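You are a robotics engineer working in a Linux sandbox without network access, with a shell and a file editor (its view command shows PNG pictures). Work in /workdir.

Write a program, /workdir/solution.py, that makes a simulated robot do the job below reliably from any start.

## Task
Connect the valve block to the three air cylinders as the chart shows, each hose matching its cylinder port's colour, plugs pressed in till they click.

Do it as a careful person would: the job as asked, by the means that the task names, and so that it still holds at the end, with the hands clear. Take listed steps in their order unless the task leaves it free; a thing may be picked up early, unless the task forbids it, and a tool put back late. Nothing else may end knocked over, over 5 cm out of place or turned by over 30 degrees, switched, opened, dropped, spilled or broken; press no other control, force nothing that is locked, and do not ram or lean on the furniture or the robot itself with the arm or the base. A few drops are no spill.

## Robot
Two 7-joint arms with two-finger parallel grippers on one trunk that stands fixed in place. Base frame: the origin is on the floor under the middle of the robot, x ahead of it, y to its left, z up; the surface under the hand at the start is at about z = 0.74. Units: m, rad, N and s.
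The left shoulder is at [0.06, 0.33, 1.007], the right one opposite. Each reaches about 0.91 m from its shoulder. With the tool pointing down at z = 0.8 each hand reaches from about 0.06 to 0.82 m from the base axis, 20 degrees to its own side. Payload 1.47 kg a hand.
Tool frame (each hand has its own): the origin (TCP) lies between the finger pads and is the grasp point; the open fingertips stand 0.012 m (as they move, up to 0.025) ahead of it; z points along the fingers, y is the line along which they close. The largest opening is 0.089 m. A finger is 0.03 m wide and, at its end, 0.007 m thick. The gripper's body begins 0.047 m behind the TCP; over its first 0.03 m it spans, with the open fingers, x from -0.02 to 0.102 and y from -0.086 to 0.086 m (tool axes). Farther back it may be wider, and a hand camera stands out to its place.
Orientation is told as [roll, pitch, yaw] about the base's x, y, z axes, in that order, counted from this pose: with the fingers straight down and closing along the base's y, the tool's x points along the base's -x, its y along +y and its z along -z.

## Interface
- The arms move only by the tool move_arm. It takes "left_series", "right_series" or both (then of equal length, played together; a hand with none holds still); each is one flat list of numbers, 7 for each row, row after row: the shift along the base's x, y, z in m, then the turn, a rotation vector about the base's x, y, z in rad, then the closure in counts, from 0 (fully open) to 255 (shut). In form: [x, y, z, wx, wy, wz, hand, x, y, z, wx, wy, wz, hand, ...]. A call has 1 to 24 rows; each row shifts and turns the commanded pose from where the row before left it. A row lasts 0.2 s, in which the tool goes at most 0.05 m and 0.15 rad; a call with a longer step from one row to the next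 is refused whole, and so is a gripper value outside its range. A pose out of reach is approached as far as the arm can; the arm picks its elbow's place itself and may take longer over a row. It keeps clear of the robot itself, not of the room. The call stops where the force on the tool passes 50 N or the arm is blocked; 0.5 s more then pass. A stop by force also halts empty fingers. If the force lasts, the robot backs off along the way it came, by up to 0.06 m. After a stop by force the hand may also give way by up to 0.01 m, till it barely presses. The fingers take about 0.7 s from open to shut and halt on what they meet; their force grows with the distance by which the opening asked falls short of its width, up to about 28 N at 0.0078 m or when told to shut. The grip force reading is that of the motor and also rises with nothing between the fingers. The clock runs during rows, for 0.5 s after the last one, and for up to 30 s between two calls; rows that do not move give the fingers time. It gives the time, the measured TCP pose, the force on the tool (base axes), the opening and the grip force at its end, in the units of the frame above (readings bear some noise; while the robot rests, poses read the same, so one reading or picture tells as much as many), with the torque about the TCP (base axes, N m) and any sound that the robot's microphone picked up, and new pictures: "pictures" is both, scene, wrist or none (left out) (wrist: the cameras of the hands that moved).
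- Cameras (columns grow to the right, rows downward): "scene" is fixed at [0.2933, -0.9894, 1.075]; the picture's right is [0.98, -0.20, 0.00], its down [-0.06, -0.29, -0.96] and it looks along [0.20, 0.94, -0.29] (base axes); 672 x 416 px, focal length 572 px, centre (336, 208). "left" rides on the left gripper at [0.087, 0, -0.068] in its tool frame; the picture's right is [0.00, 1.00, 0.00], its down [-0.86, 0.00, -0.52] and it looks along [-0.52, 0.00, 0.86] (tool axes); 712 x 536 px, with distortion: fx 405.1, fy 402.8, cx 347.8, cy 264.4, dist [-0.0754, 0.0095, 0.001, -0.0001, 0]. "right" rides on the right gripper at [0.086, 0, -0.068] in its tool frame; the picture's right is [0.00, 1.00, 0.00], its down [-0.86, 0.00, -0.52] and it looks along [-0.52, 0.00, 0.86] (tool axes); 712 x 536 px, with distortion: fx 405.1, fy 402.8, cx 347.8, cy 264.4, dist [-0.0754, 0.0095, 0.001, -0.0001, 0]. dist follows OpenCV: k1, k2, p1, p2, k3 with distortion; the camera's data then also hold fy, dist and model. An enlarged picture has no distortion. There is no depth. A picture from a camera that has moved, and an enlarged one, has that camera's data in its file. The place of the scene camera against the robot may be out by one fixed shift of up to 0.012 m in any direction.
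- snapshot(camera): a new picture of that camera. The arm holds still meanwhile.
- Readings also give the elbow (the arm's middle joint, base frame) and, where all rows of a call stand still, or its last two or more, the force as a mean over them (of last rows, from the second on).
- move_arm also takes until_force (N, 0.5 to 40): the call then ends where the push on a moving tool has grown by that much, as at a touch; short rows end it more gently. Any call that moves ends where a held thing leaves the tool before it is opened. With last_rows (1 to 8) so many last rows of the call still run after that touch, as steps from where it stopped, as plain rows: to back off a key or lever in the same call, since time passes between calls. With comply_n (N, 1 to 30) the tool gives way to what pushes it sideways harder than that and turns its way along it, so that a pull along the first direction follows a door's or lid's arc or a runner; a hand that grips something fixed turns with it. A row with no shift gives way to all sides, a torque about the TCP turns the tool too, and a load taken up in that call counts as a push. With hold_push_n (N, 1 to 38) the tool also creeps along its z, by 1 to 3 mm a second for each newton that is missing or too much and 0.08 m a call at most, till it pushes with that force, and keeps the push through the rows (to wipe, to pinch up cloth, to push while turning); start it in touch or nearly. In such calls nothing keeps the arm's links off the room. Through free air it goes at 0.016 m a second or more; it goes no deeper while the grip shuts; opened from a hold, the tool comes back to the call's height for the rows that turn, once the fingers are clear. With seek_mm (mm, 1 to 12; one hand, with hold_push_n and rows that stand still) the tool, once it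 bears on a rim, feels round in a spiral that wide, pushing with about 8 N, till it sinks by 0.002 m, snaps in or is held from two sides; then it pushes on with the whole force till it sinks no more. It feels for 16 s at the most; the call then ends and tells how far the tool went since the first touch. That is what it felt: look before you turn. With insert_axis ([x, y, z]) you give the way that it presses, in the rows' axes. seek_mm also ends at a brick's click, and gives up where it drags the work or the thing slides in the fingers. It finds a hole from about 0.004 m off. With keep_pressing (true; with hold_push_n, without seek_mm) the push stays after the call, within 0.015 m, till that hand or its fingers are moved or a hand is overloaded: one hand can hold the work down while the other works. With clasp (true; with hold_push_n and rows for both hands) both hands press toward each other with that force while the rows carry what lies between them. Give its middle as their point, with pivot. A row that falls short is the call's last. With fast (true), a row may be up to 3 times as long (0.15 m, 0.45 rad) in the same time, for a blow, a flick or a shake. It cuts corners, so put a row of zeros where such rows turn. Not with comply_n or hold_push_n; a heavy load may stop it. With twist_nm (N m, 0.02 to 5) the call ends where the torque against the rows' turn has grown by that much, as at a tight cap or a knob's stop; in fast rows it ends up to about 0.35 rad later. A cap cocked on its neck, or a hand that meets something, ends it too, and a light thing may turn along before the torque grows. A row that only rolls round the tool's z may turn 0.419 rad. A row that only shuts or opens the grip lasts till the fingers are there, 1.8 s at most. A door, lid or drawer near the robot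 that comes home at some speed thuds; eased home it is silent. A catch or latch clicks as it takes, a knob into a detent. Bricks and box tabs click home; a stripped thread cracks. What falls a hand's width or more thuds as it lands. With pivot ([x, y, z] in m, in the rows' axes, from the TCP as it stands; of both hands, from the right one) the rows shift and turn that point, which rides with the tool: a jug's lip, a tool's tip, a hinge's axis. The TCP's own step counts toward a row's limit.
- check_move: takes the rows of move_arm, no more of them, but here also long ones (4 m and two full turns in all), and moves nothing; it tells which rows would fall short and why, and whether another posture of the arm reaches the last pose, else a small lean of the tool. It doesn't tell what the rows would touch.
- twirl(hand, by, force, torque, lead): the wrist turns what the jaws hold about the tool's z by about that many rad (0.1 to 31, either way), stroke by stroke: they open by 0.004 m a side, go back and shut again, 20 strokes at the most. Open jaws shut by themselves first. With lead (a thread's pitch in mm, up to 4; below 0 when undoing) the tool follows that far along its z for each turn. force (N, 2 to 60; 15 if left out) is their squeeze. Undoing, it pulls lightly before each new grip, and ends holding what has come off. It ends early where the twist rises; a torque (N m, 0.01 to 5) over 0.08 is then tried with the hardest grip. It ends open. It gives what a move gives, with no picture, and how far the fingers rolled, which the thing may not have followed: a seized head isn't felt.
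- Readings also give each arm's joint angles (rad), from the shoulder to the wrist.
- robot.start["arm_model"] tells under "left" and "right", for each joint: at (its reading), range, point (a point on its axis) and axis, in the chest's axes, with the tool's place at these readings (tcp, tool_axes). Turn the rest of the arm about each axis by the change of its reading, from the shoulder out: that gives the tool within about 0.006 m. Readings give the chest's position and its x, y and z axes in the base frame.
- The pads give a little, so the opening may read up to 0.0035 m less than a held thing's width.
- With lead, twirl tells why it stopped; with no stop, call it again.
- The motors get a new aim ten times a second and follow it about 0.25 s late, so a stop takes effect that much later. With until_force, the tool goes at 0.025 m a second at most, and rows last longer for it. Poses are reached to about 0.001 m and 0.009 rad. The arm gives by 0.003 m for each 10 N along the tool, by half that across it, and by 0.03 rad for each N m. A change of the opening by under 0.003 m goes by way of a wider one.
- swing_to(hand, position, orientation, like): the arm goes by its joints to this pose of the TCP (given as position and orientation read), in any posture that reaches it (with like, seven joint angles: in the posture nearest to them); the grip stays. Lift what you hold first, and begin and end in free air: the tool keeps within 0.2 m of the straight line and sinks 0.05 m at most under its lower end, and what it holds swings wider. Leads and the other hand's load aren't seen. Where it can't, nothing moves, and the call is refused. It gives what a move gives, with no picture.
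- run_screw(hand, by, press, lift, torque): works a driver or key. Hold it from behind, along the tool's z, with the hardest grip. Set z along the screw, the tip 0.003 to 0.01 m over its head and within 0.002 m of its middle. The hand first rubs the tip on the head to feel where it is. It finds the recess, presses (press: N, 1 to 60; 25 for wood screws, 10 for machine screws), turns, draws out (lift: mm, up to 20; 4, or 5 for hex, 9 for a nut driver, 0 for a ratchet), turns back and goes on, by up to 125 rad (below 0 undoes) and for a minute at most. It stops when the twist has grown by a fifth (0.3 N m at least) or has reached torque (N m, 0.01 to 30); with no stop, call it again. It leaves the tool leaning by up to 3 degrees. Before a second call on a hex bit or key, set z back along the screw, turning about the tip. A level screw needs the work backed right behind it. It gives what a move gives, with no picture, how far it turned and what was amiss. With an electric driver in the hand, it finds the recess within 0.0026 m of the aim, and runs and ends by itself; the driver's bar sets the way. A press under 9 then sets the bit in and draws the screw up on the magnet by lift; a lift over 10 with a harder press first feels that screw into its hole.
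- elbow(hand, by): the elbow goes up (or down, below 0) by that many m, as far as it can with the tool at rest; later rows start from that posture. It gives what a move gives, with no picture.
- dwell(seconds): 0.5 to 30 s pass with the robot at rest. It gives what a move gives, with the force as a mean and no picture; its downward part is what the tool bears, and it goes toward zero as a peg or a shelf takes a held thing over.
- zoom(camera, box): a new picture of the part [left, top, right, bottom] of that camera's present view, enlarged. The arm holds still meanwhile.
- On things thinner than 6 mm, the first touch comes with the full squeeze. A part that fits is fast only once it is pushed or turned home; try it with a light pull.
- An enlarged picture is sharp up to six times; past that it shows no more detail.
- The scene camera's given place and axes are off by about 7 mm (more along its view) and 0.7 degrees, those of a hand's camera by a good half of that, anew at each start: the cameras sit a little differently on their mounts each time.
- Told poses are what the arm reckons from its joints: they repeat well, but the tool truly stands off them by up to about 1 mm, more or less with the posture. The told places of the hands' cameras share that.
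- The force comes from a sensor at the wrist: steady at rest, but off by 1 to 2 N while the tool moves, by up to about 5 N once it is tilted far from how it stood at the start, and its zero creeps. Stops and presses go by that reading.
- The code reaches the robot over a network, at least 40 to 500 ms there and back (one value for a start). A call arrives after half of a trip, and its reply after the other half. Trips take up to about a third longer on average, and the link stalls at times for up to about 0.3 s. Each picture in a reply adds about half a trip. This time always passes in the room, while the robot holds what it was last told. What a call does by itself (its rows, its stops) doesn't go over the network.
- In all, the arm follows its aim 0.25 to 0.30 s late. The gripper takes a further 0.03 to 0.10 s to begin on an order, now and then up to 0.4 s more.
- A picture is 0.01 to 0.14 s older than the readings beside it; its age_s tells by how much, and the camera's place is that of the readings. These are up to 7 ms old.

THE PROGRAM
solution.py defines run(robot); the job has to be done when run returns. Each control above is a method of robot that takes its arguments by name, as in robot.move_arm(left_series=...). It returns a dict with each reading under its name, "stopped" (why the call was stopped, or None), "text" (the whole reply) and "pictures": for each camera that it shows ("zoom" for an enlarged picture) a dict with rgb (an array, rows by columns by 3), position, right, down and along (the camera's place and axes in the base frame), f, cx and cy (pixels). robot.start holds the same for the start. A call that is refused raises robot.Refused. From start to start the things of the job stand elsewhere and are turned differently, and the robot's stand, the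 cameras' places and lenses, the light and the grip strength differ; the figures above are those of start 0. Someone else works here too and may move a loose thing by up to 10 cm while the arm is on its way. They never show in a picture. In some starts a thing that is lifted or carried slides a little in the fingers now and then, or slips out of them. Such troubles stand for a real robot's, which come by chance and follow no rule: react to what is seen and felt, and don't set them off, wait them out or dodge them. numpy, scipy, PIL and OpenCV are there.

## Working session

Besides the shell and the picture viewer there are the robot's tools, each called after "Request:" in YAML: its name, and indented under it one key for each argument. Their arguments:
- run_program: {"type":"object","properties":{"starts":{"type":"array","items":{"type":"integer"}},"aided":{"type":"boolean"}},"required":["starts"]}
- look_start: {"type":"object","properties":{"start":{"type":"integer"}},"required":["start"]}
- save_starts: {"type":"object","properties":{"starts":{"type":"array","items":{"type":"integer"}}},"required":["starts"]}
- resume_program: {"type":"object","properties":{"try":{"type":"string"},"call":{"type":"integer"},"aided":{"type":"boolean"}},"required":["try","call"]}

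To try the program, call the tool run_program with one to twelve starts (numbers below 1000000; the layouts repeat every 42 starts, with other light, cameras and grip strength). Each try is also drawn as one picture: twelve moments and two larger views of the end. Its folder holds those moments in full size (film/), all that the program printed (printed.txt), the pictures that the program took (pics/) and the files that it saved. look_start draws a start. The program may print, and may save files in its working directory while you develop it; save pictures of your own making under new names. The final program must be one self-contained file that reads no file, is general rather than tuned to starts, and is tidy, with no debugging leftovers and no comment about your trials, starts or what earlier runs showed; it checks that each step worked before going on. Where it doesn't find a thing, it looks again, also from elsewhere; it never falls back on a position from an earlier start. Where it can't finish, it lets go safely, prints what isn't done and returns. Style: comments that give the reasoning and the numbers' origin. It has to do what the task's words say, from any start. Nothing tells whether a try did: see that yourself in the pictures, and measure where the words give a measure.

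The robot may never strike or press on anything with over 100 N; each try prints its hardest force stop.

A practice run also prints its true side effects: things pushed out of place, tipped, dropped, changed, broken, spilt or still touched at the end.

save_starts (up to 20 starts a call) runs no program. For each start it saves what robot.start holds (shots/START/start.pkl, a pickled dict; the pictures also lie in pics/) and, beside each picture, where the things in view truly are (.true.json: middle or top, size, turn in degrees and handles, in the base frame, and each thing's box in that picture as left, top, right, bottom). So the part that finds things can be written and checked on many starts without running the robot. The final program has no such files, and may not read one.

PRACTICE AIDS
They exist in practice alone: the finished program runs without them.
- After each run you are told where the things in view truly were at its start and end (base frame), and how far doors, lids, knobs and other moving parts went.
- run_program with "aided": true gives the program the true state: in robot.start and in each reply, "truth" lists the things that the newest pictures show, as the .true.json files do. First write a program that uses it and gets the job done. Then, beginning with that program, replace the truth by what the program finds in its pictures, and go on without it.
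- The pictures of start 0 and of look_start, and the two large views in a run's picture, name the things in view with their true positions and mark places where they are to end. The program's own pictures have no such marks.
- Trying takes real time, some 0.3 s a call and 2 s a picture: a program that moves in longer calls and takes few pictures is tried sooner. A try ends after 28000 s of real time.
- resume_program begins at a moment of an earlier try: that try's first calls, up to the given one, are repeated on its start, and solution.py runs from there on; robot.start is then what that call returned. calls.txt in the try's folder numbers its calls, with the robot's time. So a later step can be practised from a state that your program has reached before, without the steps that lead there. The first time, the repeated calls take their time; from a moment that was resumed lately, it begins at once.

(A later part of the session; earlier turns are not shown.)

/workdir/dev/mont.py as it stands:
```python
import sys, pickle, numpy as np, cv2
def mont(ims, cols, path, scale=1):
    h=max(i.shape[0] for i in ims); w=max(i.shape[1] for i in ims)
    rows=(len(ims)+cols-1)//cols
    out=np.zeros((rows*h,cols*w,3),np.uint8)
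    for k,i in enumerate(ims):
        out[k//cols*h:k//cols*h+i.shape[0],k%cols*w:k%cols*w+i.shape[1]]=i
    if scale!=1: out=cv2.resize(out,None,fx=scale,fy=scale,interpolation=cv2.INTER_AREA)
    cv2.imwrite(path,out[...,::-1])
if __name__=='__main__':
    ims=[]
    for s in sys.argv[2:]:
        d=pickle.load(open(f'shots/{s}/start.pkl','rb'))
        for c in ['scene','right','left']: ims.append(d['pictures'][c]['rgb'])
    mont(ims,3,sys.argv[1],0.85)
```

```bash
cd /workdir/dev; cat p/f_plugs.py; cat log.py; cat lg.sh
```

```text
# ---------------------------------------------------------------- plugs

class Plug:
    """A plug by its pin's tip and the way in which the pin points."""

    LENGTH = PIN_L + BARREL_L + SLEEVE_L
    MIDDLE = PIN_L + BARREL_L / 2

    def __init__(self, colour, tip, way, port=None):
        self.colour, self.tip, self.way = colour, np.array(tip, float), unit(way)
        self.port, self.misfit = port, 0.0

    def at(self, behind):
        """The point or points on its axis that far behind the tip."""
        return self.tip - np.multiply.outer(behind, self.way)

    def middle(self):
        return self.at(self.MIDDLE)

    def spheres(self):
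        behind = np.array([.003, .009, .018, .025, .032, .038, .046])
        return np.column_stack([self.at(behind), [PIN_R] * 2 + [BARREL_R] * 4 + [.004]])

    def carried(self, pose):
        """This plug, given in the tool frame, in the base frame."""
        return Plug(self.colour, pose[0] + pose[1] @ self.tip, pose[1] @ self.way)

    def seen_from(self, pose):
        """This plug in the frame of the tool at that pose."""
        return Plug(self.colour, (self.tip - pose[0]) @ pose[1], self.way @ pose[1])


# Points on a plug's outline as (behind the tip, sideways, toward the bulge of the end's ellipse),
# in mm. The rims are taken 40 degrees round, where neither the pin nor the sleeve covers them.
PIN_OUTLINE = np.array([(0.3, 0, -3.2), (3, 3.5, 0), (3, -3.5, 0), (9, 3.5, 0), (9, -3.5, 0)]) / 1000
BARREL_OUTLINE = np.array([(behind, sign * sideways, bulge) for sign in (1, -1)
                           for behind, sideways, bulge in ((14.3, 5.2, -4.4), (20, 7, 0), (36, 7, 0),
                                                           (41.7, 5.2, 4.4))]) / 1000


def plug_misfit(views, colour, tips, ways):
    """For many trial plugs, how badly each view's colours follow their outlines.

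    One row for each view: about 0.5 for a true plug, NaN where the view shows too little."""
    misfits = []
    for view in views:
        sight = tips - Plug.MIDDLE * ways - view.position
        cos = np.sum(ways * unit(sight), 1)[:, None]        # above 0 when seen from behind
        sideways = unit(np.cross(ways, sight))
        frame = np.stack([-ways, sideways, np.sign(cos) * np.cross(sideways, ways)], 1)
        pin = view.inside("brass", tips[:, None] + PIN_OUTLINE @ frame)
        pin[(PIN_L - PIN_OUTLINE[:, 0]) * np.sqrt(1 - cos ** 2) < 0.007 * cos] = np.nan
        barrel = view.inside(colour, tips[:, None] + BARREL_OUTLINE @ frame)
        core = np.minimum(view.inside(colour, tips - Plug.MIDDLE * ways) - 0.005, 0)
        core[np.abs(cos[:, 0]) > 0.8] = np.nan              # pin or sleeve stand before it
        # An edge is read to 0.6 pixels and the plug's sizes are good to 0.35 mm.
        noise = np.hypot(0.6 * norm(sight) / view.f, 0.00035)[:, None]
        off = np.clip(np.column_stack([pin, barrel, core]) / noise, -12, 12)
        # Colour beyond the outline counts little, since a neighbour may be the reason.
        cost = np.minimum(np.log1p(off ** 2), np.where(off > 0, 2, 9))
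        known = np.isfinite(off)
        cost = np.where(known, cost, 0.8).mean(1)
        misfits.append(np.where(known.sum(1) >= 4, cost, np.nan))
    return np.array(misfits)


def mean_misfit(misfits, unseen):
    """The mean over the views; one more, imagined view keeps what few views show from winning."""
    return (np.nansum(misfits, 0) + unseen) / (np.isfinite(misfits).sum(0) + 1)


def fit_plug(views, guess, penalty, spread=0.002, swing=0.1, rounds=14):
    """The plug near the guess that suits the views best, by drawing ever closer trials."""
    chance = np.random.default_rng(0)
    trials = np.append(guess.middle(), guess.way) + chance.normal(0, [spread] * 3 + [swing] * 3,
                                                                  (500, 6))
    for count in range(rounds):
        trials[:, 3:] = ways = unit(trials[:, 3:])
        tips = trials[:, :3] + Plug.MIDDLE * ways
        misfit = mean_misfit(plug_misfit(views, guess.colour, tips, ways), 2.0)
        best = np.argsort(misfit + penalty(tips, ways))[:25]
        plug = Plug(guess.colour, tips[best[0]], ways[best[0]], guess.port)
        plug.misfit = misfit[best[0]]
        # Differences among the best trials give steps that suit the shape of the valley.
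        elite = trials[best]
        first, second, third = chance.integers(25, size=(3, 175))
        steps = 0.7 * (elite[second] - elite[third])
        steps += chance.normal(0, [0.0005] * 3 + [0.02] * 3, (175, 6)) * 0.85 ** count
        trials = np.vstack([elite, elite[first // 3] + steps])
    return plug


def sinking(room):
    """A penalty for trial plugs that stand inside the fixed things."""
    def penalty(tips, ways):
        return sum(100 * np.maximum(radius - room.gaps(tips - behind * ways), 0)
                   for behind, radius in ((.002, PIN_R), (.018, BARREL_R), (.040, BARREL_R)))
    return penalty


def levelled(plug):
    """The plug exactly level on the table if it is within the reading's error of that."""
    heights = plug.at(np.array([PIN_L, PIN_L + BARREL_L]))[:, 2] - TABLE - BARREL_R
    if np.abs(heights).max() < 0.002:
        middle, plug.way = plug.middle(), unit(plug.way * (1, 1, 0))
        plug.tip = np.append(middle[:2], TABLE + BARREL_R) + Plug.MIDDLE * plug.way
    return plug


def standing(room, colour, key, rise=0.0):
    """A plug in that port, so far short of home."""
    return Plug(colour, room.ports[key] + (rise - PIN_L) * Z, -Z, key)


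def rise_in_port(views, room, colour, key):
    """How far short of home the views put the plug in that port, and how badly that fits."""
    rises = np.arange(-0.001, 0.012, 0.0005)
    tips = standing(room, colour, key).tip + np.outer(rises, Z)
    misfit = mean_misfit(plug_misfit(views, colour, tips, 0 * tips - Z), 2.0)
    return rises[misfit.argmin()], misfit.min()


def find_plugs(views, room, colour, seated):
    """The loose plugs of that colour: thick patches on which the views agree, with a brass pin."""
    spots = [np.zeros((0, 3))]
    for view in views:
        mask = (view.maps[colour] > 0.5).astype(np.uint8)
        thickness = cv2.distanceTransform(mask, cv2.DIST_L2, 5)
        peaks = np.argwhere((thickness >= cv2.dilate(thickness, np.ones((5, 5)))) & (thickness > 3.2))
        peaks = peaks[np.unique(peaks // 5, axis=0, return_index=True)[1], ::-1]
        points = view.at_height(peaks[:, None], np.arange(TABLE - 0.02, TABLE + 0.26, 0.002))
        spots.append(points.reshape(-1, 3))
    spots = np.concatenate(spots)
    lack = np.clip(6.5 - 1000 * np.array([view.inside(colour, spots) for view in views]), 0, 5)
    score = mean_misfit(lack, 3.5)
    spots = spots[np.argsort(score)[:(score < 2.8).sum()]]
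    spots = spots[room.gaps(spots) > 0.003]
    for plug in seated:
        spots = spots[norm(spots - plug.middle()) > 0.016]
    plugs = []
    for _ in range(30):
        if not len(spots):
            break
        plug = fit_plug(views, Plug(colour, spots[0] + Plug.MIDDLE * Z, Z), sinking(room), 0.002, 50, 7)
        if plug.misfit < 2.5:
            plug = fit_plug(views, plug, sinking(room))
        taken = norm(spots - spots[0]) < 0.007
        pin = plug.at(np.array([.002, .006, .010]))
        pinned = sum((view.inside("brass", pin) > 0).any() for view in views) >= 2
        if plug.misfit < 1.7 and pinned:
            plugs.append(plug)
            taken |= norm(spots[:, None] - plug.spheres()[2:6, :3]).min(1) < 0.008
        spots = spots[~taken]
    distinct = []
    for plug in sorted(plugs, key=lambda plug: plug.misfit):
        if all(norm(plug.at(.007) - other.at(.007)) > .005
               and norm(plug.middle() - other.middle()) > .010 for other in distinct):
            distinct.append(levelled(plug))
    return distinct


# ---------------------------------------------------------------- hoses

STEP = 0.006                    # a hose is followed in steps of this length
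STIFFNESS = 5.0                 # the cost of one step's bend, per square radian
BENDS = np.array([(0, 0)] + [(size * np.cos(angle), size * np.sin(angle))
                             for size, count in ((0.1, 6), (0.22, 8), (0.42, 8))
                             for angle in np.arange(count) * 2 * np.pi / count])


class Trail:
    """The likeliest courses of the hose that leaves a plug, found by a beam search in space:
    each step costs for its bend and for the views that do not show the colour there."""

    HALF = int(HOSE_L / STEP / 2)
    REST = HOSE_L - 2 * HALF * STEP

    def __init__(self, views, room, plug):
        points, ways, costs = plug.at(np.array([Plug.LENGTH])), -plug.way[None], np.zeros(1)
        self.layers = [(points, ways, costs, np.zeros(1, int))]
        for _ in range(2 * self.HALF):
            first = unit(np.cross(ways, (0.13, 0.07, 1)))
            frame = np.stack([first, np.cross(ways, first)], 1)
            ways = unit(ways[:, None] + BENDS @ frame)
            points = (points[:, None] + STEP * ways).reshape(-1, 3)
            costs = (costs[:, None] + STIFFNESS * norm(BENDS) ** 2).ravel()
            ways = ways.reshape(-1, 3)
            # Of the courses that end alike only the cheapest goes on.
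            keep = self.thinned(np.hstack([points / 0.0012, ways / 0.2]), costs, 1)
            lack = 1.8 - 1000 * np.array([view.inside(plug.colour, points[keep]) for view in views])
            costs[keep] += mean_misfit(np.log1p(np.clip(lack, 0, 4) ** 2), 1.0)
            costs[keep] += 300 * np.maximum(0.001 - room.gaps(points[keep]), 0)
            # A limit for each neighbourhood leaves room for the other branch at a crossing.
            keep = keep[self.thinned(points[keep] / 0.008, costs[keep], 30)[:300]]
            points, ways, costs = points[keep], ways[keep], costs[keep]
            self.layers.append((points, ways, costs, keep // len(BENDS)))

    @staticmethod
    def thinned(places, costs, limit):
        """The indices of the cheapest few in each unit cell, the cheapest first."""
        cells = np.floor(places).astype(np.int64) @ 1009 ** np.arange(places.shape[1])
        order = np.lexsort((costs, cells))
        rank = np.arange(len(order)) - np.searchsorted(cells[order], cells[order])
        order = order[rank < limit]
        return order[np.argsort(costs[order])]

    def course(self, step, index):
        points = []
        for layer in self.layers[step::-1]:
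            points.append(layer[0][index])
            index = layer[3][index]
        return np.array(points[::-1])

    def alone(self):
        """Cost and course of the best whole hose, wherever it ends."""
        return self.layers[-1][2][0], self.course(len(self.layers) - 1, 0)

    def joined(self, other):
        """Cost and course of the best hose that meets the other trail half way."""
        (points, ways, costs, _), theirs = self.layers[self.HALF], other.layers[self.HALF]
        gap, way = theirs[0] - points[:, None], unit(ways[:, None] - theirs[1])
        along = np.sum(gap * way, -1)
        total = (costs[:, None] + theirs[2] + ((along - self.REST) / 0.007) ** 2
                 + (norm(gap - along[..., None] * way) / 0.002) ** 2
                 + STIFFNESS * norm(ways[:, None] + theirs[1]) ** 2 / (1 + np.abs(along) / STEP))
        mine, its = np.unravel_index(total.argmin(), total.shape)
        return total.min(), np.concatenate([self.course(self.HALF, mine),
                                            other.course(self.HALF, its)[::-1]])


class Hose:
    """A hose: its one or two plugs found, its course from the first, and by what margin of cost
    this pairing of the plugs beats every other."""

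    def __init__(self, plugs, course, margin):
        self.plugs, self.course, self.margin = plugs, course, margin
        self.colour = plugs[0].colour
        self.ports = [plug.port for plug in plugs if plug.port]

    def course_from(self, plug):
        """Its course from that plug's end; with None, from the end whose plug was not found."""
        return self.course if plug is self.plugs[0] else self.course[::-1]

    def spheres(self):
        points = np.concatenate([self.course, (self.course[1:] + self.course[:-1]) / 2])
        return np.column_stack([points, np.full(len(points), HOSE_R)])

    def lies_under(self, other):
        """Whether the other hose is mostly the upper one where the two cross."""
        mine, its = (np.concatenate([hose.spheres()] + [plug.spheres() for plug in hose.plugs])
                     for hose in (self, other))
        above = its[:, 2] - mine[:, 2:3]
        crossing = (norm(its[:, :2] - mine[:, None, :2]) < 0.003) & (np.abs(above) < 0.02)
        return other is not self and above[crossing].sum() > 0


def pairings(items):
    """Every way of splitting the items into pairs and singles."""
    if not items:
        yield []
        return
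    for partner in [None] + items[1:]:
        for others in pairings([item for item in items[1:] if item != partner]):
            yield [(items[0], partner)] + others


def find_hoses(views, room, plugs, expected):
    """Join the plugs into hoses; expected(first, second) tells what else speaks for a pair."""
    trails, parts = [Trail(views, room, plug) for plug in plugs], {}
    for first, trail in enumerate(trails):
        cost, course = trail.alone()
        parts[first, None] = cost / 2 + 12, course      # a plug that is not seen is rare
        for second in range(first + 1, len(plugs)):
            cost, course = trail.joined(trails[second])
            parts[first, second] = cost - expected(plugs[first], plugs[second]), course
    totals = sorted(((sum(parts[pair][0] for pair in pairing), pairing)
                     for pairing in pairings(list(range(len(plugs))))), key=lambda total: total[0])
    least, best = totals[0]
    return [Hose([plugs[k] for k in pair if k is not None], parts[pair][1],
                 min((total - least for total, pairing in totals if pair not in pairing), default=99))
            for pair in best]


# ======== development logging (not part of the final program)
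import builtins, time, json, traceback, sys
_f=open('log.txt','a'); _meta=open('meta.jsonl','a'); NC=[0]; STACK=['']; LK=[None]
np.set_printoptions(precision=4,suppress=True,linewidth=220)
def log(*a): builtins.print('%4d %6.1f'%(NC[0],LK[0].readings['t'] if LK[0] else 0),' '*len(STACK),*a,file=_f); _f.flush()
def meta(**k): _meta.write(json.dumps(k,default=lambda o:o.tolist())+'\n'); _meta.flush()
def things():
    T=LK[0].readings.get('truth'); return (T['things'] if isinstance(T,dict) else T) or []
def near_truth(p):
    T=[t for t in things() if 'plug' in t['name']]
    if not T: return ''
    t=min(T,key=lambda t:norm(p.at(.021)-t['centre'])); return 'err %s tilt %d/%d'%(np.round((p.at(.021)-t['centre'])*1e3,1),t['tilt'],np.degrees(np.arccos(abs(p.way[2]))))
_call=Link.call
def call(s,control,**kw):
    if LK[0] is None: meta(model=s.robot.start['arm_model'],chest=s.robot.start['chest position'])
    LK[0]=s; q0=[s.readings[h+'_joint angles'] for h in('left','right')]
    try: r=_call(s,control,**kw)
    except Refusal as e:
        log('REFUSED',str(e)[:60],kw.get('hand'),np.round(q0[kw.get('hand')=='right'],2),np.round(kw.get('like',0),2)); meta(swing=kw,q0=q0,q1=None,tag=STACK[-1]); raise
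    NC[0]+=1
    if control=='swing_to':
        q1=r[kw['hand']+'_joint angles']; meta(swing=kw,q0=q0,q1=q1,tag=STACK[-1],call=NC[0])
        if np.abs(np.array(q1)-kw['like']).max()>0.25: log('POSTURE',np.round(q1,2),np.round(kw['like'],2))
    if control in('snapshot','zoom'): meta(n=NC[0],tag=STACK[-1],camera=kw['camera'],r={k:v for k,v in s.readings.items() if k not in('pictures','text','arm_model') and 'times' not in k})
    heard=[l for l in r['text'].split('\n') if 'heard' in l]
    h=kw.get('hand') or ('left' if 'left_series' in kw else 'right')
    if 'seek_mm' in kw: log('seek',[l[-30:] for l in r['text'].split('\n') if 'went' in l],heard,r[h+'_contact_force'],(r['stopped'] or '')[30:90])
    elif r['stopped'] or heard: log('STOP',control,(r['stopped'] or '')[:170],heard,r.get(h+'_contact_force'))
    return r
Link.call=call
def P(p): return p if not isinstance(p,Plug) else '<%s %s %s %.2f>'%(p.port or '',np.round(p.middle(),3),np.round(p.way,2),p.misfit)
def wrap(name,before=None,after=None):
    f=getattr(Job,name)
    def g(s,*a,**k):
        if before: log(name,before(s,*a))
        STACK.append(name)
        try: r=f(s,*a,**k)
        except Trouble as e:
            if name=='step': log('TROUBLE',e)
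            raise
        finally: STACK.pop()
        if after: after(s,r,*a)
        return r
    setattr(Job,name,g)
def scene(s,P0=None,half=0.3):
    sc=LK[0].robot.start['pictures']['scene']; d=(s.room.place(0.08,0,0.86) if P0 is None else P0)-sc['position']; z=d@sc['along']; u=sc['cx']+sc['f']*(d@sc['right'])/z; v=sc['cy']+sc['f']*(d@sc['down'])/z
    w=min(335,max(56,sc['f']*half/z)); h=w*0.618; u=np.clip(u,w,672-w); v=np.clip(v,h,416-h); STACK.append('scene'); LK[0].call('zoom',camera='scene',box=[int(x) for x in(u-w,v-h,u+w,v+h)]); STACK.pop()
_furnish=Job.furnish
def furnish(s,place,chart):
    _furnish(s,place,chart); meta(cal=[place]+[a.camera.error for a in s.arms.values()],cast=[None if a.camera.cast is None else [float(x) for x in a.camera.cast] for a in s.arms.values()],chart=[chart.corner,chart.axes]); log('furnish',place,chart.corner-s.room.origin)
Job.furnish=furnish
def surveyed(s,r):
    for a in s.arms.values(): log(np.round(a.camera.error*1e3,1))
    log(s.wanted)
def looked(s,r,c):
    meta(look=c,upto=NC[0],views=len(s.views[c]),seated=[[*k,v] for k,v in s.seated.items()],hoses=[dict(plugs=[[p.colour,p.tip,p.way,p.port] for p in h.plugs],course=np.round(h.course,4),margin=h.margin) for h in s.all_hoses()])
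    for h in s.hoses[c]: log('  hose m=%.0f'%h.margin,*[P(p) for p in h.plugs],'under' if any(h.lies_under(o) for o in s.all_hoses()) else '','top %.2f'%h.course[:,2].max())
    if s.seated: log('  rises',' '.join('%s%d:%.1f/%.1f'%(k[0][0],k[1],*(np.array(rise_in_port(s.views[c],s.room,v,k))*[1e3,1])) for k,v in s.seated.items()))
wrap('step'); wrap('survey',after=surveyed); wrap('look',lambda s,c:c,looked)
wrap('connect',lambda s,e,k:(len(e),k))
wrap('take_plug',lambda s,a,p,pose,q:(a.name,P(p),'angle %.0f'%np.degrees(np.arccos(p.way@pose[1][:,2])),np.round(q,1)),lambda s,r,a,*_:log('  held',np.round(r.tip*1e3,1),np.round(r.way,2),'w',a.width()))
wrap('close_on',after=lambda s,r,a,*_:log('  shut w',a.width(),'F',a.reading('contact_force')))
wrap('press_in',lambda s,a,h,k,az:(k,az,np.round(a.joints(),1)),lambda s,*_:scene(s))
wrap('measure',after=lambda s,r,a,h:log('  measured d',np.round((r.tip-h.tip)*1e3,1),'dpitch %.1f'%np.degrees(np.cross(h.way,r.way)[1]),'BLIND' if r is h else '',near_truth(r.carried(a.pose()))))
wrap('let_go',lambda s,a:scene(s,a.pose()[0]+0.05*Z,0.25) or '')
wrap('shift',lambda s,h,p,d:(h.colour,P(p),d)); wrap('lay_down',lambda s,a,h,an:(a.name,np.round(h.tip,3)),lambda s,r,a,*_:(log('  laid',a.pose()[0]),scene(s,a.pose()[0])))
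wrap('seize',lambda s,*a:a); wrap('pull_out',lambda s,k:k); wrap('check_seats',lambda s:'')
_fit=fit_plug
def fit_plug(views,guess,*a):
    p=_fit(views,guess,*a)
    if STACK[-1]=='take_plug': log('  refit',np.round((p.tip-guess.tip)*1e3,1),'%.2f'%p.misfit,np.round(plug_misfit(views[-1:],p.colour,p.tip[None],p.way[None])[0,0],2),near_truth(p))
    if STACK[-1]=='measure': log('  watch misfit %.2f'%p.misfit,'sight',np.round(views[-1].axes[:,2],2),'%.2f'%norm(views[-1].position-p.tip))
    return p
_rise=rise_in_port
def rise_in_port(views,room,c,k):
    r=_rise(views,room,c,k)
    if STACK[-1]=='check_seats': log('  seat',k,np.round(r[0]*1e3,1),np.round(r[1],2))
    return r
_step=Job.step; LIMIT=globals().get('LIMIT',70); TR=[0,0]
class Enough(Exception): pass
def step(s):
    TR[1]+=1
    if TR[1]>LIMIT or TR[0]>12: raise Enough()
    try: return _step(s)
    except Trouble: TR[0]+=1; raise
Job.step=step
_run=run
def run(robot):
    t=time.time()
    try: _run(robot); log('END real %d s'%(time.time()-t))
    except Enough: log('ENOUGH real %d s'%(time.time()-t))
    except Exception: log('CRASH',traceback.format_exc())
#!/bin/bash
# brief log: lg.sh RUN [width] [from-call] [to-call]
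sed -e "s/it sank and bears again, or is held from two sides; the com//" /workdir/runs/$1/log.txt | awk -v a=${3:-41} -v b=${4:-99999} '!($1+0>0) || ($1>=a && $1<=b)' | grep -v -e "hose m=" -e "watch misfit" -e "shut w" -e " held " -e let_go -e refit -e furnish -e rises -e " seat (" -e "snap'" | sed -e 's/array//g' -e 's/swing_to was refused: it found no way there; nothing moved//' -e 's/  */ /g' -e "s/'//g" -e 's/, (\[.*\]))$/)/' | cut -c1-${2:-170}
```

View /workdir/start0/pics/000_scene.png

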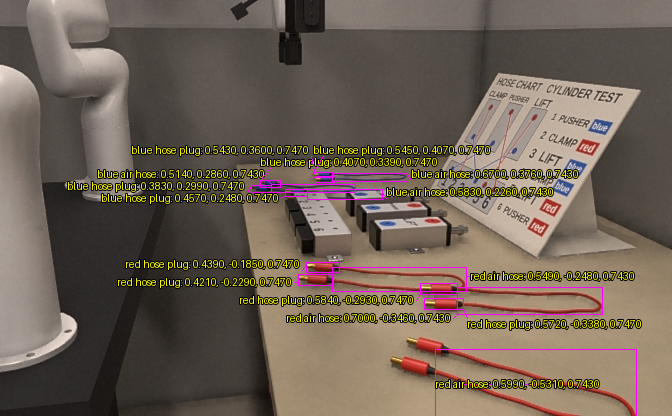

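```bash
cd /workdir/dev; ls /workdir/runs; ./lg.sh 017_start9 150 | head -120; cat exp_head.py; cat off.py; cat pp.py; nproc
```

```text
002_start1
005_start0
006_start0
007_start0
008_start0
009_start0
010_start0
010_start42
010_start5
011_start0
012_start0
013_start0
014_start0
015_start0
015_start15
015_start21
015_start3
015_start30
015_start9
016_start0
016_start3
017_start0
017_start15
017_start21
017_start3
017_start5
017_start9
018_start9
019_start9
020_start9
021_start9
 41 70.9 [-3.8 1.1 0.9 1.3 -7.4 -2.9 -1.8 1. -0.7 -0.4 0.1 -0.1 0.1]
 41 70.9 [ 4.1 1. 0.9 0.6 -3.9 -7.3 -1. 2.7 0.7 -1.8 0.6 -1.6 -0.6]
 41 70.9 [(red, (valve, 1), (red, 0)), (blue, (valve, 2), (blue, 2)), (red, (valve, 5), (red, 1)), (blue, (valve, 0), (blue, 1)), (red, (red, 2), (val
 41 70.9 look red
 53 88.6 look blue
 67 114.7 connect (6, (valve, 1))
 67 114.7 take_plug (right, < [ 0.652 -0.134 0.747] [-0.98 0.21 -0. ] 0.51>, angle 68)
 77 143.6 press_in ((valve, 1), 10)
 80 149.8 measured d [ 2.1 0. -0.2] dpitch -1.1 err [-0.9 0.3 0.5] tilt 1/1
 87 162.2 look red
 101 185.4 shift (red, < [ 0.687 -0.189 0.75 ] [-0.11 -0.97 -0.23] 0.55>, 0.2)
 107 211.7 lay_down (right)
 111 229.5 laid [ 0.7213 -0.1739 0.8202]
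 112 229.5 look red
 124 246.6 connect (1, (red, 0))
 124 246.6 take_plug (right, < [ 0.628 -0.139 0.753] [-0.36 -0.85 -0.38] 0.60>, angle 56)
 132 268.4 press_in ((red, 0), 40)
 135 277.9 measured d [2.1 0. 0.4] dpitch -0.0 err [-0.7 0.4 0.2] tilt 1/0
 137 283.6 seek [uch: [0.0008, 0.0006, -0.0094]] [] [-1.4, -2.9, 1.6] 
 140 285.9 measured d [-1. 0. -4.] dpitch -7.0 err [-0.5 0.6 1.1] tilt 7/6
 142 294.5 lay_down (right)
 147 304.3 laid [ 0.5032 -0.1265 0.8208]
 148 304.3 TROUBLE the plug has slid too far in the fingers
 148 304.3 look red
 160 322.6 connect (1, (red, 0))
 160 322.6 take_plug (right, < [ 0.452 -0.099 0.751] [-0.76 -0.59 -0.28] 0.72>, angle 56)
 169 344.8 press_in ((red, 0), 40)
 172 353.7 measured d [2.2 0. 0.7] dpitch 0.1 err [-0.1 1.5 -0.3] tilt 1/0
 179 368.3 connect (6, (valve, 2))
 179 368.3 take_plug (left, < [0.504 0.243 0.747] [-0.82 0.57 -0. ] 0.66>, angle 62)
 187 382.6 REFUSED left [ 0.27 0.53 0.01 1.73 -0.16 1.35 -0.26] [ 0.94 0.32 -0.07 2.22 -1.53 0.96 2.45]
 189 388.3 press_in ((valve, 2), 20)
 192 394.7 measured d [-0.7 0. -0.3] dpitch -0.6 err [-1. 1.8 -1.3] tilt 1/0
 199 407.2 look blue
 212 427.1 connect (1, (blue, 2))
 212 427.1 take_plug (left, < [0.511 0.274 0.75 ] [-0.25 0.95 -0.21] 0.81>, angle 56)
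 219 447.2 REFUSED left [ 0.26 -0.14 -0. 2.57 -0.09 0.32 -0.72] [ 0.31 0.39 0.06 2.39 -0.45 -0.64 0.16]
 221 450.8 press_in ((blue, 2), -40)
 224 460.0 measured d [-2.2 0. -2. ] dpitch -11.4 err [-0. 2.2 0.1] tilt 11/11
 226 468.6 lay_down (left)
 232 480.7 laid [0.5363 0.3039 0.8211]
 233 480.7 TROUBLE the plug has slid too far in the fingers
 233 480.7 look blue
 245 497.7 connect (1, (blue, 2))
 245 497.7 take_plug (left, < [0.617 0.253 0.752] [ 0.18 0.94 -0.29] 0.88>, angle 56)
 249 513.1 STOP move_arm stopped in row 4 (left hand): the force on the tool changed by as much as was asked; the commanded pose now lies on the rows 
 249 513.1 TROUBLE the fingers met something on their way down
 250 515.4 look blue
 264 537.9 connect (1, (blue, 2))
 264 537.9 take_plug (left, < [0.621 0.253 0.748] [ 0.17 0.98 -0.13] 0.73>, angle 62)
 272 561.7 press_in ((blue, 2), -20)
 275 570.7 measured d [ 0.6 0. -0.9] dpitch -0.2 err [-0.3 0.9 0.4] tilt 1/0
 282 585.6 look red
 295 607.8 connect (4, (valve, 5))
 295 607.8 take_plug (right, < [ 0.54 -0.17 0.747] [-1. -0.03 -0. ] 0.49>, angle 56)
 302 629.7 REFUSED right [0.27 0.51 0.01 1.57 0.18 1.41 0.11] [ 0.71 0.08 -0.11 2.53 0.75 -0.26 -0.34]
 303 633.2 REFUSED right [0.41 0.03 0.13 2.33 0.32 0.44 0.12] [ 0.89 0.39 -0.04 2.56 0.77 -0.82 -0.15]
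 305 637.2 press_in ((valve, 5), 10)
 308 643.7 measured d [1.4 0. 0.3] dpitch -1.0 err [ 0.2 0.1 -0.2] tilt 1/0
 315 655.8 look red
 329 678.5 connect (1, (red, 1))
 329 678.5 take_plug (right, < [ 0.569 -0.167 0.75 ] [-0.61 -0.76 -0.22] 0.58>, angle 62)
 337 701.8 press_in ((red, 1), 90)
 340 712.3 measured d [3.9 0. 1.1] dpitch 3.8 err [-0.3 0.6 -0.8] tilt 3/4
 342 714.0 measured d [0.1 0. 0.2] dpitch -0.1 err [-0.5 0.6 -0.4] tilt 2/0
 349 728.2 look blue
 368 764.9 connect (4, (valve, 0))
 368 764.9 take_plug (left, < [0.61 0.409 0.747] [-0.95 -0.32 -0. ] 0.53>, angle 56)
 377 794.2 press_in ((valve, 0), -10)
 380 801.0 measured d [-0.4 0. -0.6] dpitch -1.2 err [-0.8 1.3 -0.2] tilt 1/1
 387 814.2 look blue
 400 836.0 connect (1, (blue, 1))
 400 836.0 take_plug (left, < [0.656 0.326 0.749] [-0.13 0.97 -0.2 ] 0.89>, angle 56)
 409 861.3 press_in ((blue, 1), -90)
 412 871.7 measured d [0.9 0. 0.7] dpitch -1.6 err [ 0.3 -0. 0.5] tilt 3/1
 419 885.6 look red
 432 908.1 connect (2, (red, 2))
 432 908.1 take_plug (right, < [ 0.515 -0.275 0.747] [-0.83 -0.55 -0. ] 0.55>, angle 56)
 439 932.5 press_in ((red, 2), 70)
 444 946.2 measured d [2.6 0. 0.4] dpitch 0.0 err [80.9 2.1 35.1] tilt 1/0
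 451 973.1 look red
 465 994.9 connect (1, (valve, 4))
 465 994.9 shift (red, < [ 0.693 -0.176 0.747] [-0.64 -0.77 -0. ] 0.54>, 0.03)
 472 1020.5 lay_down (right)
 476 1030.3 laid [ 0.7512 -0.2312 0.8195]
 477 1030.3 look red
 489 1050.2 connect (1, (valve, 4))
 489 1050.2 shift (red, < [ 0.74 -0.251 0.747] [-0.23 -0.97 -0. ] 0.51>, 0.03)
 495 1073.8 lay_down (right)
 499 1083.2 laid [ 0.6972 -0.2466 0.817 ]
 500 1083.2 look red
 512 1101.0 connect (1, (valve, 4))
 512 1101.0 shift (red, < [ 0.72 -0.228 0.747] [-0.4 -0.92 -0. ] 0.59>, 0.03)
 519 1124.5 lay_down (right)
 523 1134.0 laid [ 0.6045 -0.1992 0.8187]
 524 1134.0 look red
 537 1153.8 connect (1, (valve, 4))
 537 1153.8 take_plug (right, < [ 0.606 -0.206 0.747] [-0.76 -0.66 -0. ] 0.55>, angle 56)
 544 1178.2 press_in ((valve, 4), -10)
 547 1185.3 measured d [1.5 0. 0.7] dpitch -2.0 err [ 1.6 42.6 34.8] tilt 1/2
 554 1197.6 look blue
 554 1197.6 REFUSED right [ 0.87 0.29 -0.02 2.21 -1.58 0.78 2.33] [-0.11 -0.79 -0.01 2.31 -0.01 1.63 -0.12]
 561 1213.1 POSTURE [-0.63 -1.54 0.04 2.99 0.76 0.98 -0.87] [-0.25 -1.59 -0.2 3.03 0.23 0.79 -0.49]
 568 1222.2 connect (2, (blue, 0))
 568 1222.2 shift (blue, < [0.709 0.225 0.747] [-0.92 -0.4 0. ] 0.75>, 0.03)
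 576 1248.3 lay_down (left)
 580 1258.1 laid [0.6539 0.3512 0.818 ]
 581 1258.1 look blue
 609 1318.3 connect (2, (blue, 0))
 609 1318.3 take_plug (left, < [0.638 0.247 0.747] [-0.71 -0.7 -0. ] 0.95>, angle 56)
 617 1348.5 press_in ((blue, 0), -60)
 621 1360.4 measured d [ 0.8 0. -0.8] dpitch 5.3 err [-1.4 2.7 0.3] tilt 1/5
 623 1365.8 seek [ch: [0.0005, -0.0001, -0.0081]] [] [-1.6, 0.7, 0.6] m
 626 1368.0 measured d [-1.9 -0. -3.2] dpitch -11.1 err [-0.5 1.6 -1.9] tilt 11/10
 628 1378.1 lay_down (left)
 632 1387.7 laid [0.5918 0.4688 0.8218]
 633 1387.7 TROUBLE the plug has slid too far in the fingers
 633 1387.7 look blue
 645 1406.3 connect (2, (blue, 0))
 645 1406.3 take_plug (left, < [0.764 0.343 0.748] [ 0.97 -0.23 -0.08] 0.62>, angle 56)
import numpy as np, cv2
from scipy.spatial.transform import Rotation
np.set_printoptions(precision=4,suppress=True,linewidth=200)
DOWN=np.diag([-1.,1,-1])
_f=open('log.txt','a')
def log(*a): print(*a,file=_f); _f.flush()
class E:
    def __init__(s,robot): s.robot=robot; s.r=dict(robot.start)
    def call(s,c,**k):
        r=getattr(s.robot,c)(**k); s.r.update(r); return r
    def pose(s,h): return np.array(s.r[h+'_position']),Rotation.from_euler('xyz',s.r[h+'_orientation']).as_matrix()@DOWN
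    def rows(s,h,rows,g=255,**k): return s.call('move_arm',**{h+'_series':[float(v) for r in rows for v in (*r,*[0]*(6-len(r)),g)]},**k)
    def zoom(s,cam,P,rad):
        p=s.call('snapshot',camera=cam)['pictures'][cam]; d=np.array(P)-p['position']; z=d@p['along']; u=p['cx']+p['f']*(d@p['right'])/z; v=p['cy']+p['f']*(d@p['down'])/z
        H,W=p['rgb'].shape[:2]; h=max(p['f']*rad/z,H/12); w=h*W/H; u=np.clip(u,w,W-w); v=np.clip(v,h,H-h); s.box=(cam,[int(x) for x in(u-w,v-h,u+w,v+h)]); s.again()
    def again(s): s.call('zoom',camera=s.box[0],box=s.box[1])
    def plug(s,P):
        T=s.r['truth']; T=T['things'] if isinstance(T,dict) else T
        return min((t for t in T if 'plug' in t['name']),key=lambda t:np.linalg.norm(np.array(t['centre'])-P))
    def state(s,h,r,tag=''):
        p,R=s.pose(h); t=s.plug(p+0.03*R[:,2]); 
        log(tag,p,'F',r.get(h+'_contact_force'),r.get(h+'_mean force'),'T',r.get(h+'_ft_torque'),'w',r.get(h+'_gripper_width'),t['centre'],t['tilt'],np.round((t['centre']-p)@R*1e3,1),r.get('heard',''),(r.get('stopped') or '')[28:100])
"Offline replay of a logged run."
import sys,glob,json,pickle,time,re; sys.path.insert(0,'/workdir/dev')
from core import *
from mont import mont
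np.set_printoptions(precision=4,suppress=True,linewidth=200)
def load(f):
    p=json.load(open(f[:-4]+'.json')); p['rgb']=cv2.imread(f)[...,::-1].copy(); return p
class Fake:
    class Refused(Exception): pass
    def __init__(s): s.start=pickle.load(open('/workdir/shots/0/start.pkl','rb'))
class Run:
    def __init__(s,run):
        s.dir=f'/workdir/runs/{run}'; F={int(f.split('/')[-1].split('_')[0]):f for f in glob.glob(s.dir+'/pics/*.png')}
        s.all=M=[json.loads(l) for l in open(s.dir+'/meta.jsonl')]; s.M=[m for m in M if 'n' in m]
        for m,n in zip(s.M,sorted(n for n in F if n>0)): m['file']=F[n]
        s.by={m['n']:m for m in s.M}
        robot=Fake()
        for m in M:
            if 'model' in m: robot.start['arm_model']=m['model']; robot.start['chest position']=m['chest']
        s.job=Job(robot); s.room=s.job.room; s.arm={a.name:a for a in s.job.arms.values()}; s.link=s.arm['left'].link
        for c in M:
            if 'cal' in c:
                for h,e,k in zip(('left','right'),c['cal'][1:],c['cast']): s.arm[h].camera.error=np.array(e); s.arm[h].camera.cast=k
                s.room.clear(); s.room.add_fixture(*c['cal'][0]); s.room.add_chart(np.array(c['chart'][0]),np.array(c['chart'][1]),Chart.WIDTH,Chart.HEIGHT)
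        s.looks=[m for m in M if 'look' in m]
    def at(s,n):
        "State as of picture n (readings) and the last look before it"
        m=s.by[max(k for k in s.by if k<=n)]; s.link.readings.update(m['r'])
        L=[l for l in s.looks if l['upto']<=n]
        if L:
            l=L[-1]; j=s.job; j.seated={(a,b):c for a,b,c in l['seated']}; j.hoses={c:[] for c in COLOURS}
            for h in l['hoses']:
                P=[Plug(c,t,w,tuple(p) if p else None) for c,t,w,p in h['plugs']]; j.hoses[P[0].colour].append(Hose(P,np.array(h['course']),h['margin']))
            j.note_obstacles()
        return s.job
    def view(s,n):
        m=s.by[n]; s.link.readings.update(m['r']); p=load(m['file']); v=s.arm[m['camera']].view(p); v.n=n
        v.rgb=p['rgb'] if p.get('dist') is None else cv2.undistort(p['rgb'],v.lens,np.array(p['dist'])); return v
    def look_ns(s,k):
        l=s.looks[k]; return [m['n'] for m in s.M if m['n']<=l['upto'] and m['tag']=='look'][-l['views']:]
    def truth(s,ns):
        P=[]
        for n in ns:
            T=s.by[n]['r'].get('truth') or []; T=T['things'] if isinstance(T,dict) else T; h=None
            for t in T:
                if 'plug' in t['name']:
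                    a=np.radians(t['yaw']-90); d=np.radians(90-t['tilt']); u=np.array([np.cos(a)*np.cos(d),np.sin(a)*np.cos(d),-np.sin(d)])
                    p=Plug(t['name'].split()[0],np.array(t['centre'])+0.021*u,u); p.hose=h; p.raw=t
                    if all(norm(p.at(.021)-o.at(.021))>0.004 for o in P): P.append(p)
                else: h=np.array(t['centre'])
        return P
def draw(v,plugs=(),curves=()):
    im=v.rgb.copy()
    for k,c in enumerate(curves): cv2.polylines(im,[(v.project(c)[0]*4).astype(np.int32)],False,[(0,255,0),(255,255,0),(0,255,255),(255,0,255),(255,255,255),(255,128,0)][k%6],1,cv2.LINE_AA,2)
    for p in plugs:
        a,b=(v.project(p.at(np.array([0,.05])))[0]*4).astype(int); cv2.line(im,tuple(map(int,a)),tuple(map(int,b)),(255,255,255),1,cv2.LINE_AA,2); cv2.circle(im,tuple(map(int,a)),8,(0,255,0),-1,cv2.LINE_AA,2)
    cv2.putText(im,str(v.n),(5,25),0,0.9,(255,255,0),2)
    return im
"python3 dev/pp.py run cols scale n1 n2 ... (call numbers, or a-b[:tag])"
import sys,glob,json; sys.path.insert(0,'/workdir/dev')
from mont import mont
import cv2
run,cols,sc=sys.argv[1],int(sys.argv[2]),float(sys.argv[3])
F={int(f.split('/')[-1].split('_')[0]):f for f in glob.glob(f'/workdir/runs/{run}/pics/*.png')}
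M=[json.loads(l) for l in open(f'/workdir/runs/{run}/meta.jsonl')]; M=[m for m in M if 'n' in m]
N=sorted(n for n in F if n>0); file={m['n']:F[n] for m,n in zip(M,N)}
ims=[]
for a in sys.argv[4:]:
    a,_,tag=a.partition(':'); lo,_,hi=a.partition('-'); lo=int(lo); hi=int(hi or lo)
    for m in M:
        if lo<=m['n']<=hi and (not tag or m['tag'] in tag.split(',')) and m['n'] in file:
            im=cv2.imread(file[m['n']])[...,::-1].copy(); cv2.putText(im,f"{m['n']} {m['tag']}",(5,25),0,0.9,(255,255,0),2); ims.append(im)
mont(ims,cols,'/workdir/view/a.png',sc)
2
```

```bash
cd /workdir/runs; for r in 020_start9 021_start9; do echo $r; cut -c1-200 $r/log.txt | head -70; done; tail -40 /workdir/solution.py
```

```text
020_start9
start [0.7327 0.1277 0.8251] F [-0.4, -2.7, 1.0] [-0.3, -2.73, 0.96] T [0.13, 0.08, 0.19] w 0.014 [0.751, 0.141, 0.803] 0 [-5.8  1.5 31.1]  
    ori [0.009, 0.981, -2.436] 281.9 []
seek+pivot [0.7335 0.1282 0.8119] F [-0.5, -2.5, 1.0] [-1.91, -3.28, 7.6] T [0.18, 0.0, 0.21] w 0.014 [0.751, 0.141, 0.791] 4 [-6.4  1.4 29.4]  ): it sank and bears again, or is held from two sides; t
    ori [0.012, 1.017, -2.431] 285.7 ['the right tool went since the first touch: [0.0005, 0.0006, -0.0095]']
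back [0.7327 0.1273 0.8255] F [-0.4, -2.4, 0.8] [-0.35, -2.36, 0.81] T [0.12, 0.06, 0.18] w 0.014 [0.749, 0.139, 0.804] 5 [-6.7  1.4 28.6]  
    ori [0.014, 0.979, -2.429] 289.8 []
plain [0.7365 0.1309 0.8196] F [-0.2, -1.9, 1.8] None T [0.11, 0.05, 0.18] w 0.0135 [0.752, 0.141, 0.8] 14 [-7.   2.  25.9]  d): the force on the tool changed by as much as was asked; the commanded
    ori [0.021, 1.016, -2.424] 293.4 []
back [0.7335 0.1279 0.8254] F [-0.4, -2.9, 0.9] [-0.32, -2.46, 0.73] T [0.15, 0.08, 0.22] w 0.0135 [0.748, 0.138, 0.805] 16 [-7.3  1.4 26. ]  
    ori [0.016, 0.984, -2.43] 297.5 []
comply [0.7371 0.1303 0.8189] F [-0.2, -2.4, 1.7] None T [0.09, 0.08, 0.18] w 0.0135 [0.75, 0.14, 0.8] 23 [-7.4  0.7 23.7]  d): the force on the tool changed by as much as was asked; the commanded
    ori [0.017, 1.009, -2.428] 300.9 []
back [0.7333 0.1275 0.8254] F [-0.3, -2.8, 0.7] [-0.37, -2.66, 0.77] T [0.15, 0.06, 0.21] w 0.0135 [0.746, 0.137, 0.806] 24 [-7.3  0.8 24. ]  
    ori [0.004, 0.981, -2.44] 305.1 []
021_start9
start [0.7327 0.1277 0.8251] F [-0.4, -2.7, 1.0] [-0.3, -2.73, 0.96] T [0.13, 0.08, 0.19] w 0.014 [0.751, 0.141, 0.803] 0 [-5.8  1.5 31.1]  
    ori [0.009, 0.981, -2.436] 281.9
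0 [0.7332 0.1277 0.823 ] F [-0.5, -2.6, 0.9] None T [0.13, 0.05, 0.18] w 0.014 [0.751, 0.141, 0.801] 0 [-6.   1.2 30.7]  
    ori [0.009, 0.981, -2.435] 282.8
1 [0.733  0.1278 0.8215] F [-2.1, -3.6, 3.5] None T [0.15, 0.01, 0.16] w 0.014 [0.751, 0.141, 0.8] 0 [-5.5  1.4 30.5]  
    ori [0.009, 0.982, -2.435] 283.8
2 [0.7323 0.1268 0.821 ] F [-2.3, -3.3, 5.1] None T [0.12, 0.0, 0.11] w 0.014 [0.75, 0.14, 0.799] 0 [-6.2  1.1 30.5]  
    ori [0.01, 0.988, -2.435] 284.7
3 [0.7315 0.1266 0.8178] F [1.0, -2.3, 5.1] None T [0.19, -0.09, 0.16] w 0.014 [0.75, 0.14, 0.796] 1 [-5.8  1.5 31. ]  
    ori [0.012, 0.991, -2.433] 285.6
4 [0.7316 0.1268 0.8147] F [-1.3, -3.4, 6.1] None T [0.14, -0.02, 0.14] w 0.014 [0.75, 0.14, 0.793] 1 [-5.7  1.6 30.8]  
    ori [0.012, 0.988, -2.433] 286.6
5 [0.732  0.1268 0.8143] F [-1.2, -2.7, 7.6] None T [0.19, -0.05, 0.15] w 0.014 [0.75, 0.14, 0.793] 0 [-5.7  1.3 30.3]  
    ori [0.012, 0.993, -2.433] 287.6
6 [0.7318 0.1268 0.8134] F [-1.5, -3.7, 9.8] None T [0.18, -0.08, 0.13] w 0.014 [0.75, 0.14, 0.792] 0 [-5.8  1.4 30.5]  
    ori [0.014, 0.998, -2.433] 288.5
7 [0.7317 0.1267 0.8129] F [-0.8, -3.1, 11.0] None T [0.23, -0.11, 0.17] w 0.014 [0.75, 0.14, 0.792] 0 [-5.5  1.4 30.3]  
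    ori [0.012, 1.004, -2.433] 289.5
8 [0.7318 0.1268 0.812 ] F [-1.3, -3.5, 12.8] None T [0.25, -0.12, 0.18] w 0.014 [0.75, 0.14, 0.791] 0 [-5.7  1.4 30.2]  
    ori [0.014, 1.005, -2.431] 290.4
9 [0.7314 0.1265 0.8081] F [0.6, -2.2, 11.9] None T [0.27, -0.14, 0.17] w 0.014 [0.75, 0.14, 0.787] 1 [-5.6  1.5 30.7] snap 
    ori [0.012, 1.007, -2.433] 291.4
rest [0.7314 0.1265 0.8081] F [0.6, -2.4, 12.1] [0.49, -2.39, 12.06] T [0.25, -0.1, 0.18] w 0.014 [0.75, 0.14, 0.787] 1 [-5.5  1.5 30.7]  
    ori [0.012, 1.005, -2.433] 293.1
rest [0.7314 0.1265 0.8081] F [0.5, -2.3, 12.0] [0.53, -2.32, 12.03] T [0.25, -0.11, 0.16] w 0.014 [0.75, 0.14, 0.787] 1 [-5.5  1.5 30.7]  
    ori [0.012, 1.005, -2.433] 294.5
rest [0.7314 0.1265 0.8081] F [0.6, -2.4, 12.1] [0.57, -2.34, 12.01] T [0.25, -0.1, 0.18] w 0.014 [0.75, 0.14, 0.787] 1 [-5.5  1.5 30.7]  
    ori [0.012, 1.005, -2.433] 295.8
import numpy as np, cv2
from scipy.spatial.transform import Rotation
np.set_printoptions(precision=4,suppress=True,linewidth=200)
DOWN=np.diag([-1.,1,-1])
_f=open('log.txt','a')
def log(*a): print(*a,file=_f); _f.flush()
class E:
    def __init__(s,robot): s.robot=robot; s.r=dict(robot.start)
    def call(s,c,**k):
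        r=getattr(s.robot,c)(**k); s.r.update(r); return r
    def pose(s,h): return np.array(s.r[h+'_position']),Rotation.from_euler('xyz',s.r[h+'_orientation']).as_matrix()@DOWN
    def rows(s,h,rows,g=255,**k): return s.call('move_arm',**{h+'_series':[float(v) for r in rows for v in (*r,*[0]*(6-len(r)),g)]},**k)
    def zoom(s,cam,P,rad):
        p=s.call('snapshot',camera=cam)['pictures'][cam]; d=np.array(P)-p['position']; z=d@p['along']; u=p['cx']+p['f']*(d@p['right'])/z; v=p['cy']+p['f']*(d@p['down'])/z
        H,W=p['rgb'].shape[:2]; h=max(p['f']*rad/z,H/12); w=h*W/H; u=np.clip(u,w,W-w); v=np.clip(v,h,H-h); s.box=(cam,[int(x) for x in(u-w,v-h,u+w,v+h)]); s.again()
    def again(s): s.call('zoom',camera=s.box[0],box=s.box[1])
    def plug(s,P):
        T=s.r['truth']; T=T['things'] if isinstance(T,dict) else T
        return min((t for t in T if 'plug' in t['name']),key=lambda t:np.linalg.norm(np.array(t['centre'])-P))
    def state(s,h,r,tag=''):
        p,R=s.pose(h); t=s.plug(p+0.03*R[:,2]); 
        log(tag,p,'F',r.get(h+'_contact_force'),r.get(h+'_mean force'),'T',r.get(h+'_ft_torque'),'w',r.get(h+'_gripper_width'),t['centre'],t['tilt'],np.round((t['centre']-p)@R*1e3,1),r.get('heard',''),(r.get('stopped') or '')[28:100])
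def run(robot):
    e=E(robot); h='right'; e.zoom('left',(0.75,0.14,0.80),0.04)
    def st(r,tag): e.state(h,r,tag); log('    ori',r[h+'_orientation'],r['t'])
    r=e.rows(h,[(0,0,0)]*3); st(r,'start'); p0,R0=e.pose(h); F0=np.array(r[h+'_mean force']); F=0*F0
    for k in range(20):
        r=e.rows(h,[(*(0.0006*F[:2]),-0.003)]); F=np.array(r[h+'_contact_force'])-F0; st(r,k)
        if r.get('heard') or F[2]>22: break
    e.again()
    for k in range(3):
        r=e.rows(h,[(0,0,0)]*3); st(r,'rest')
```

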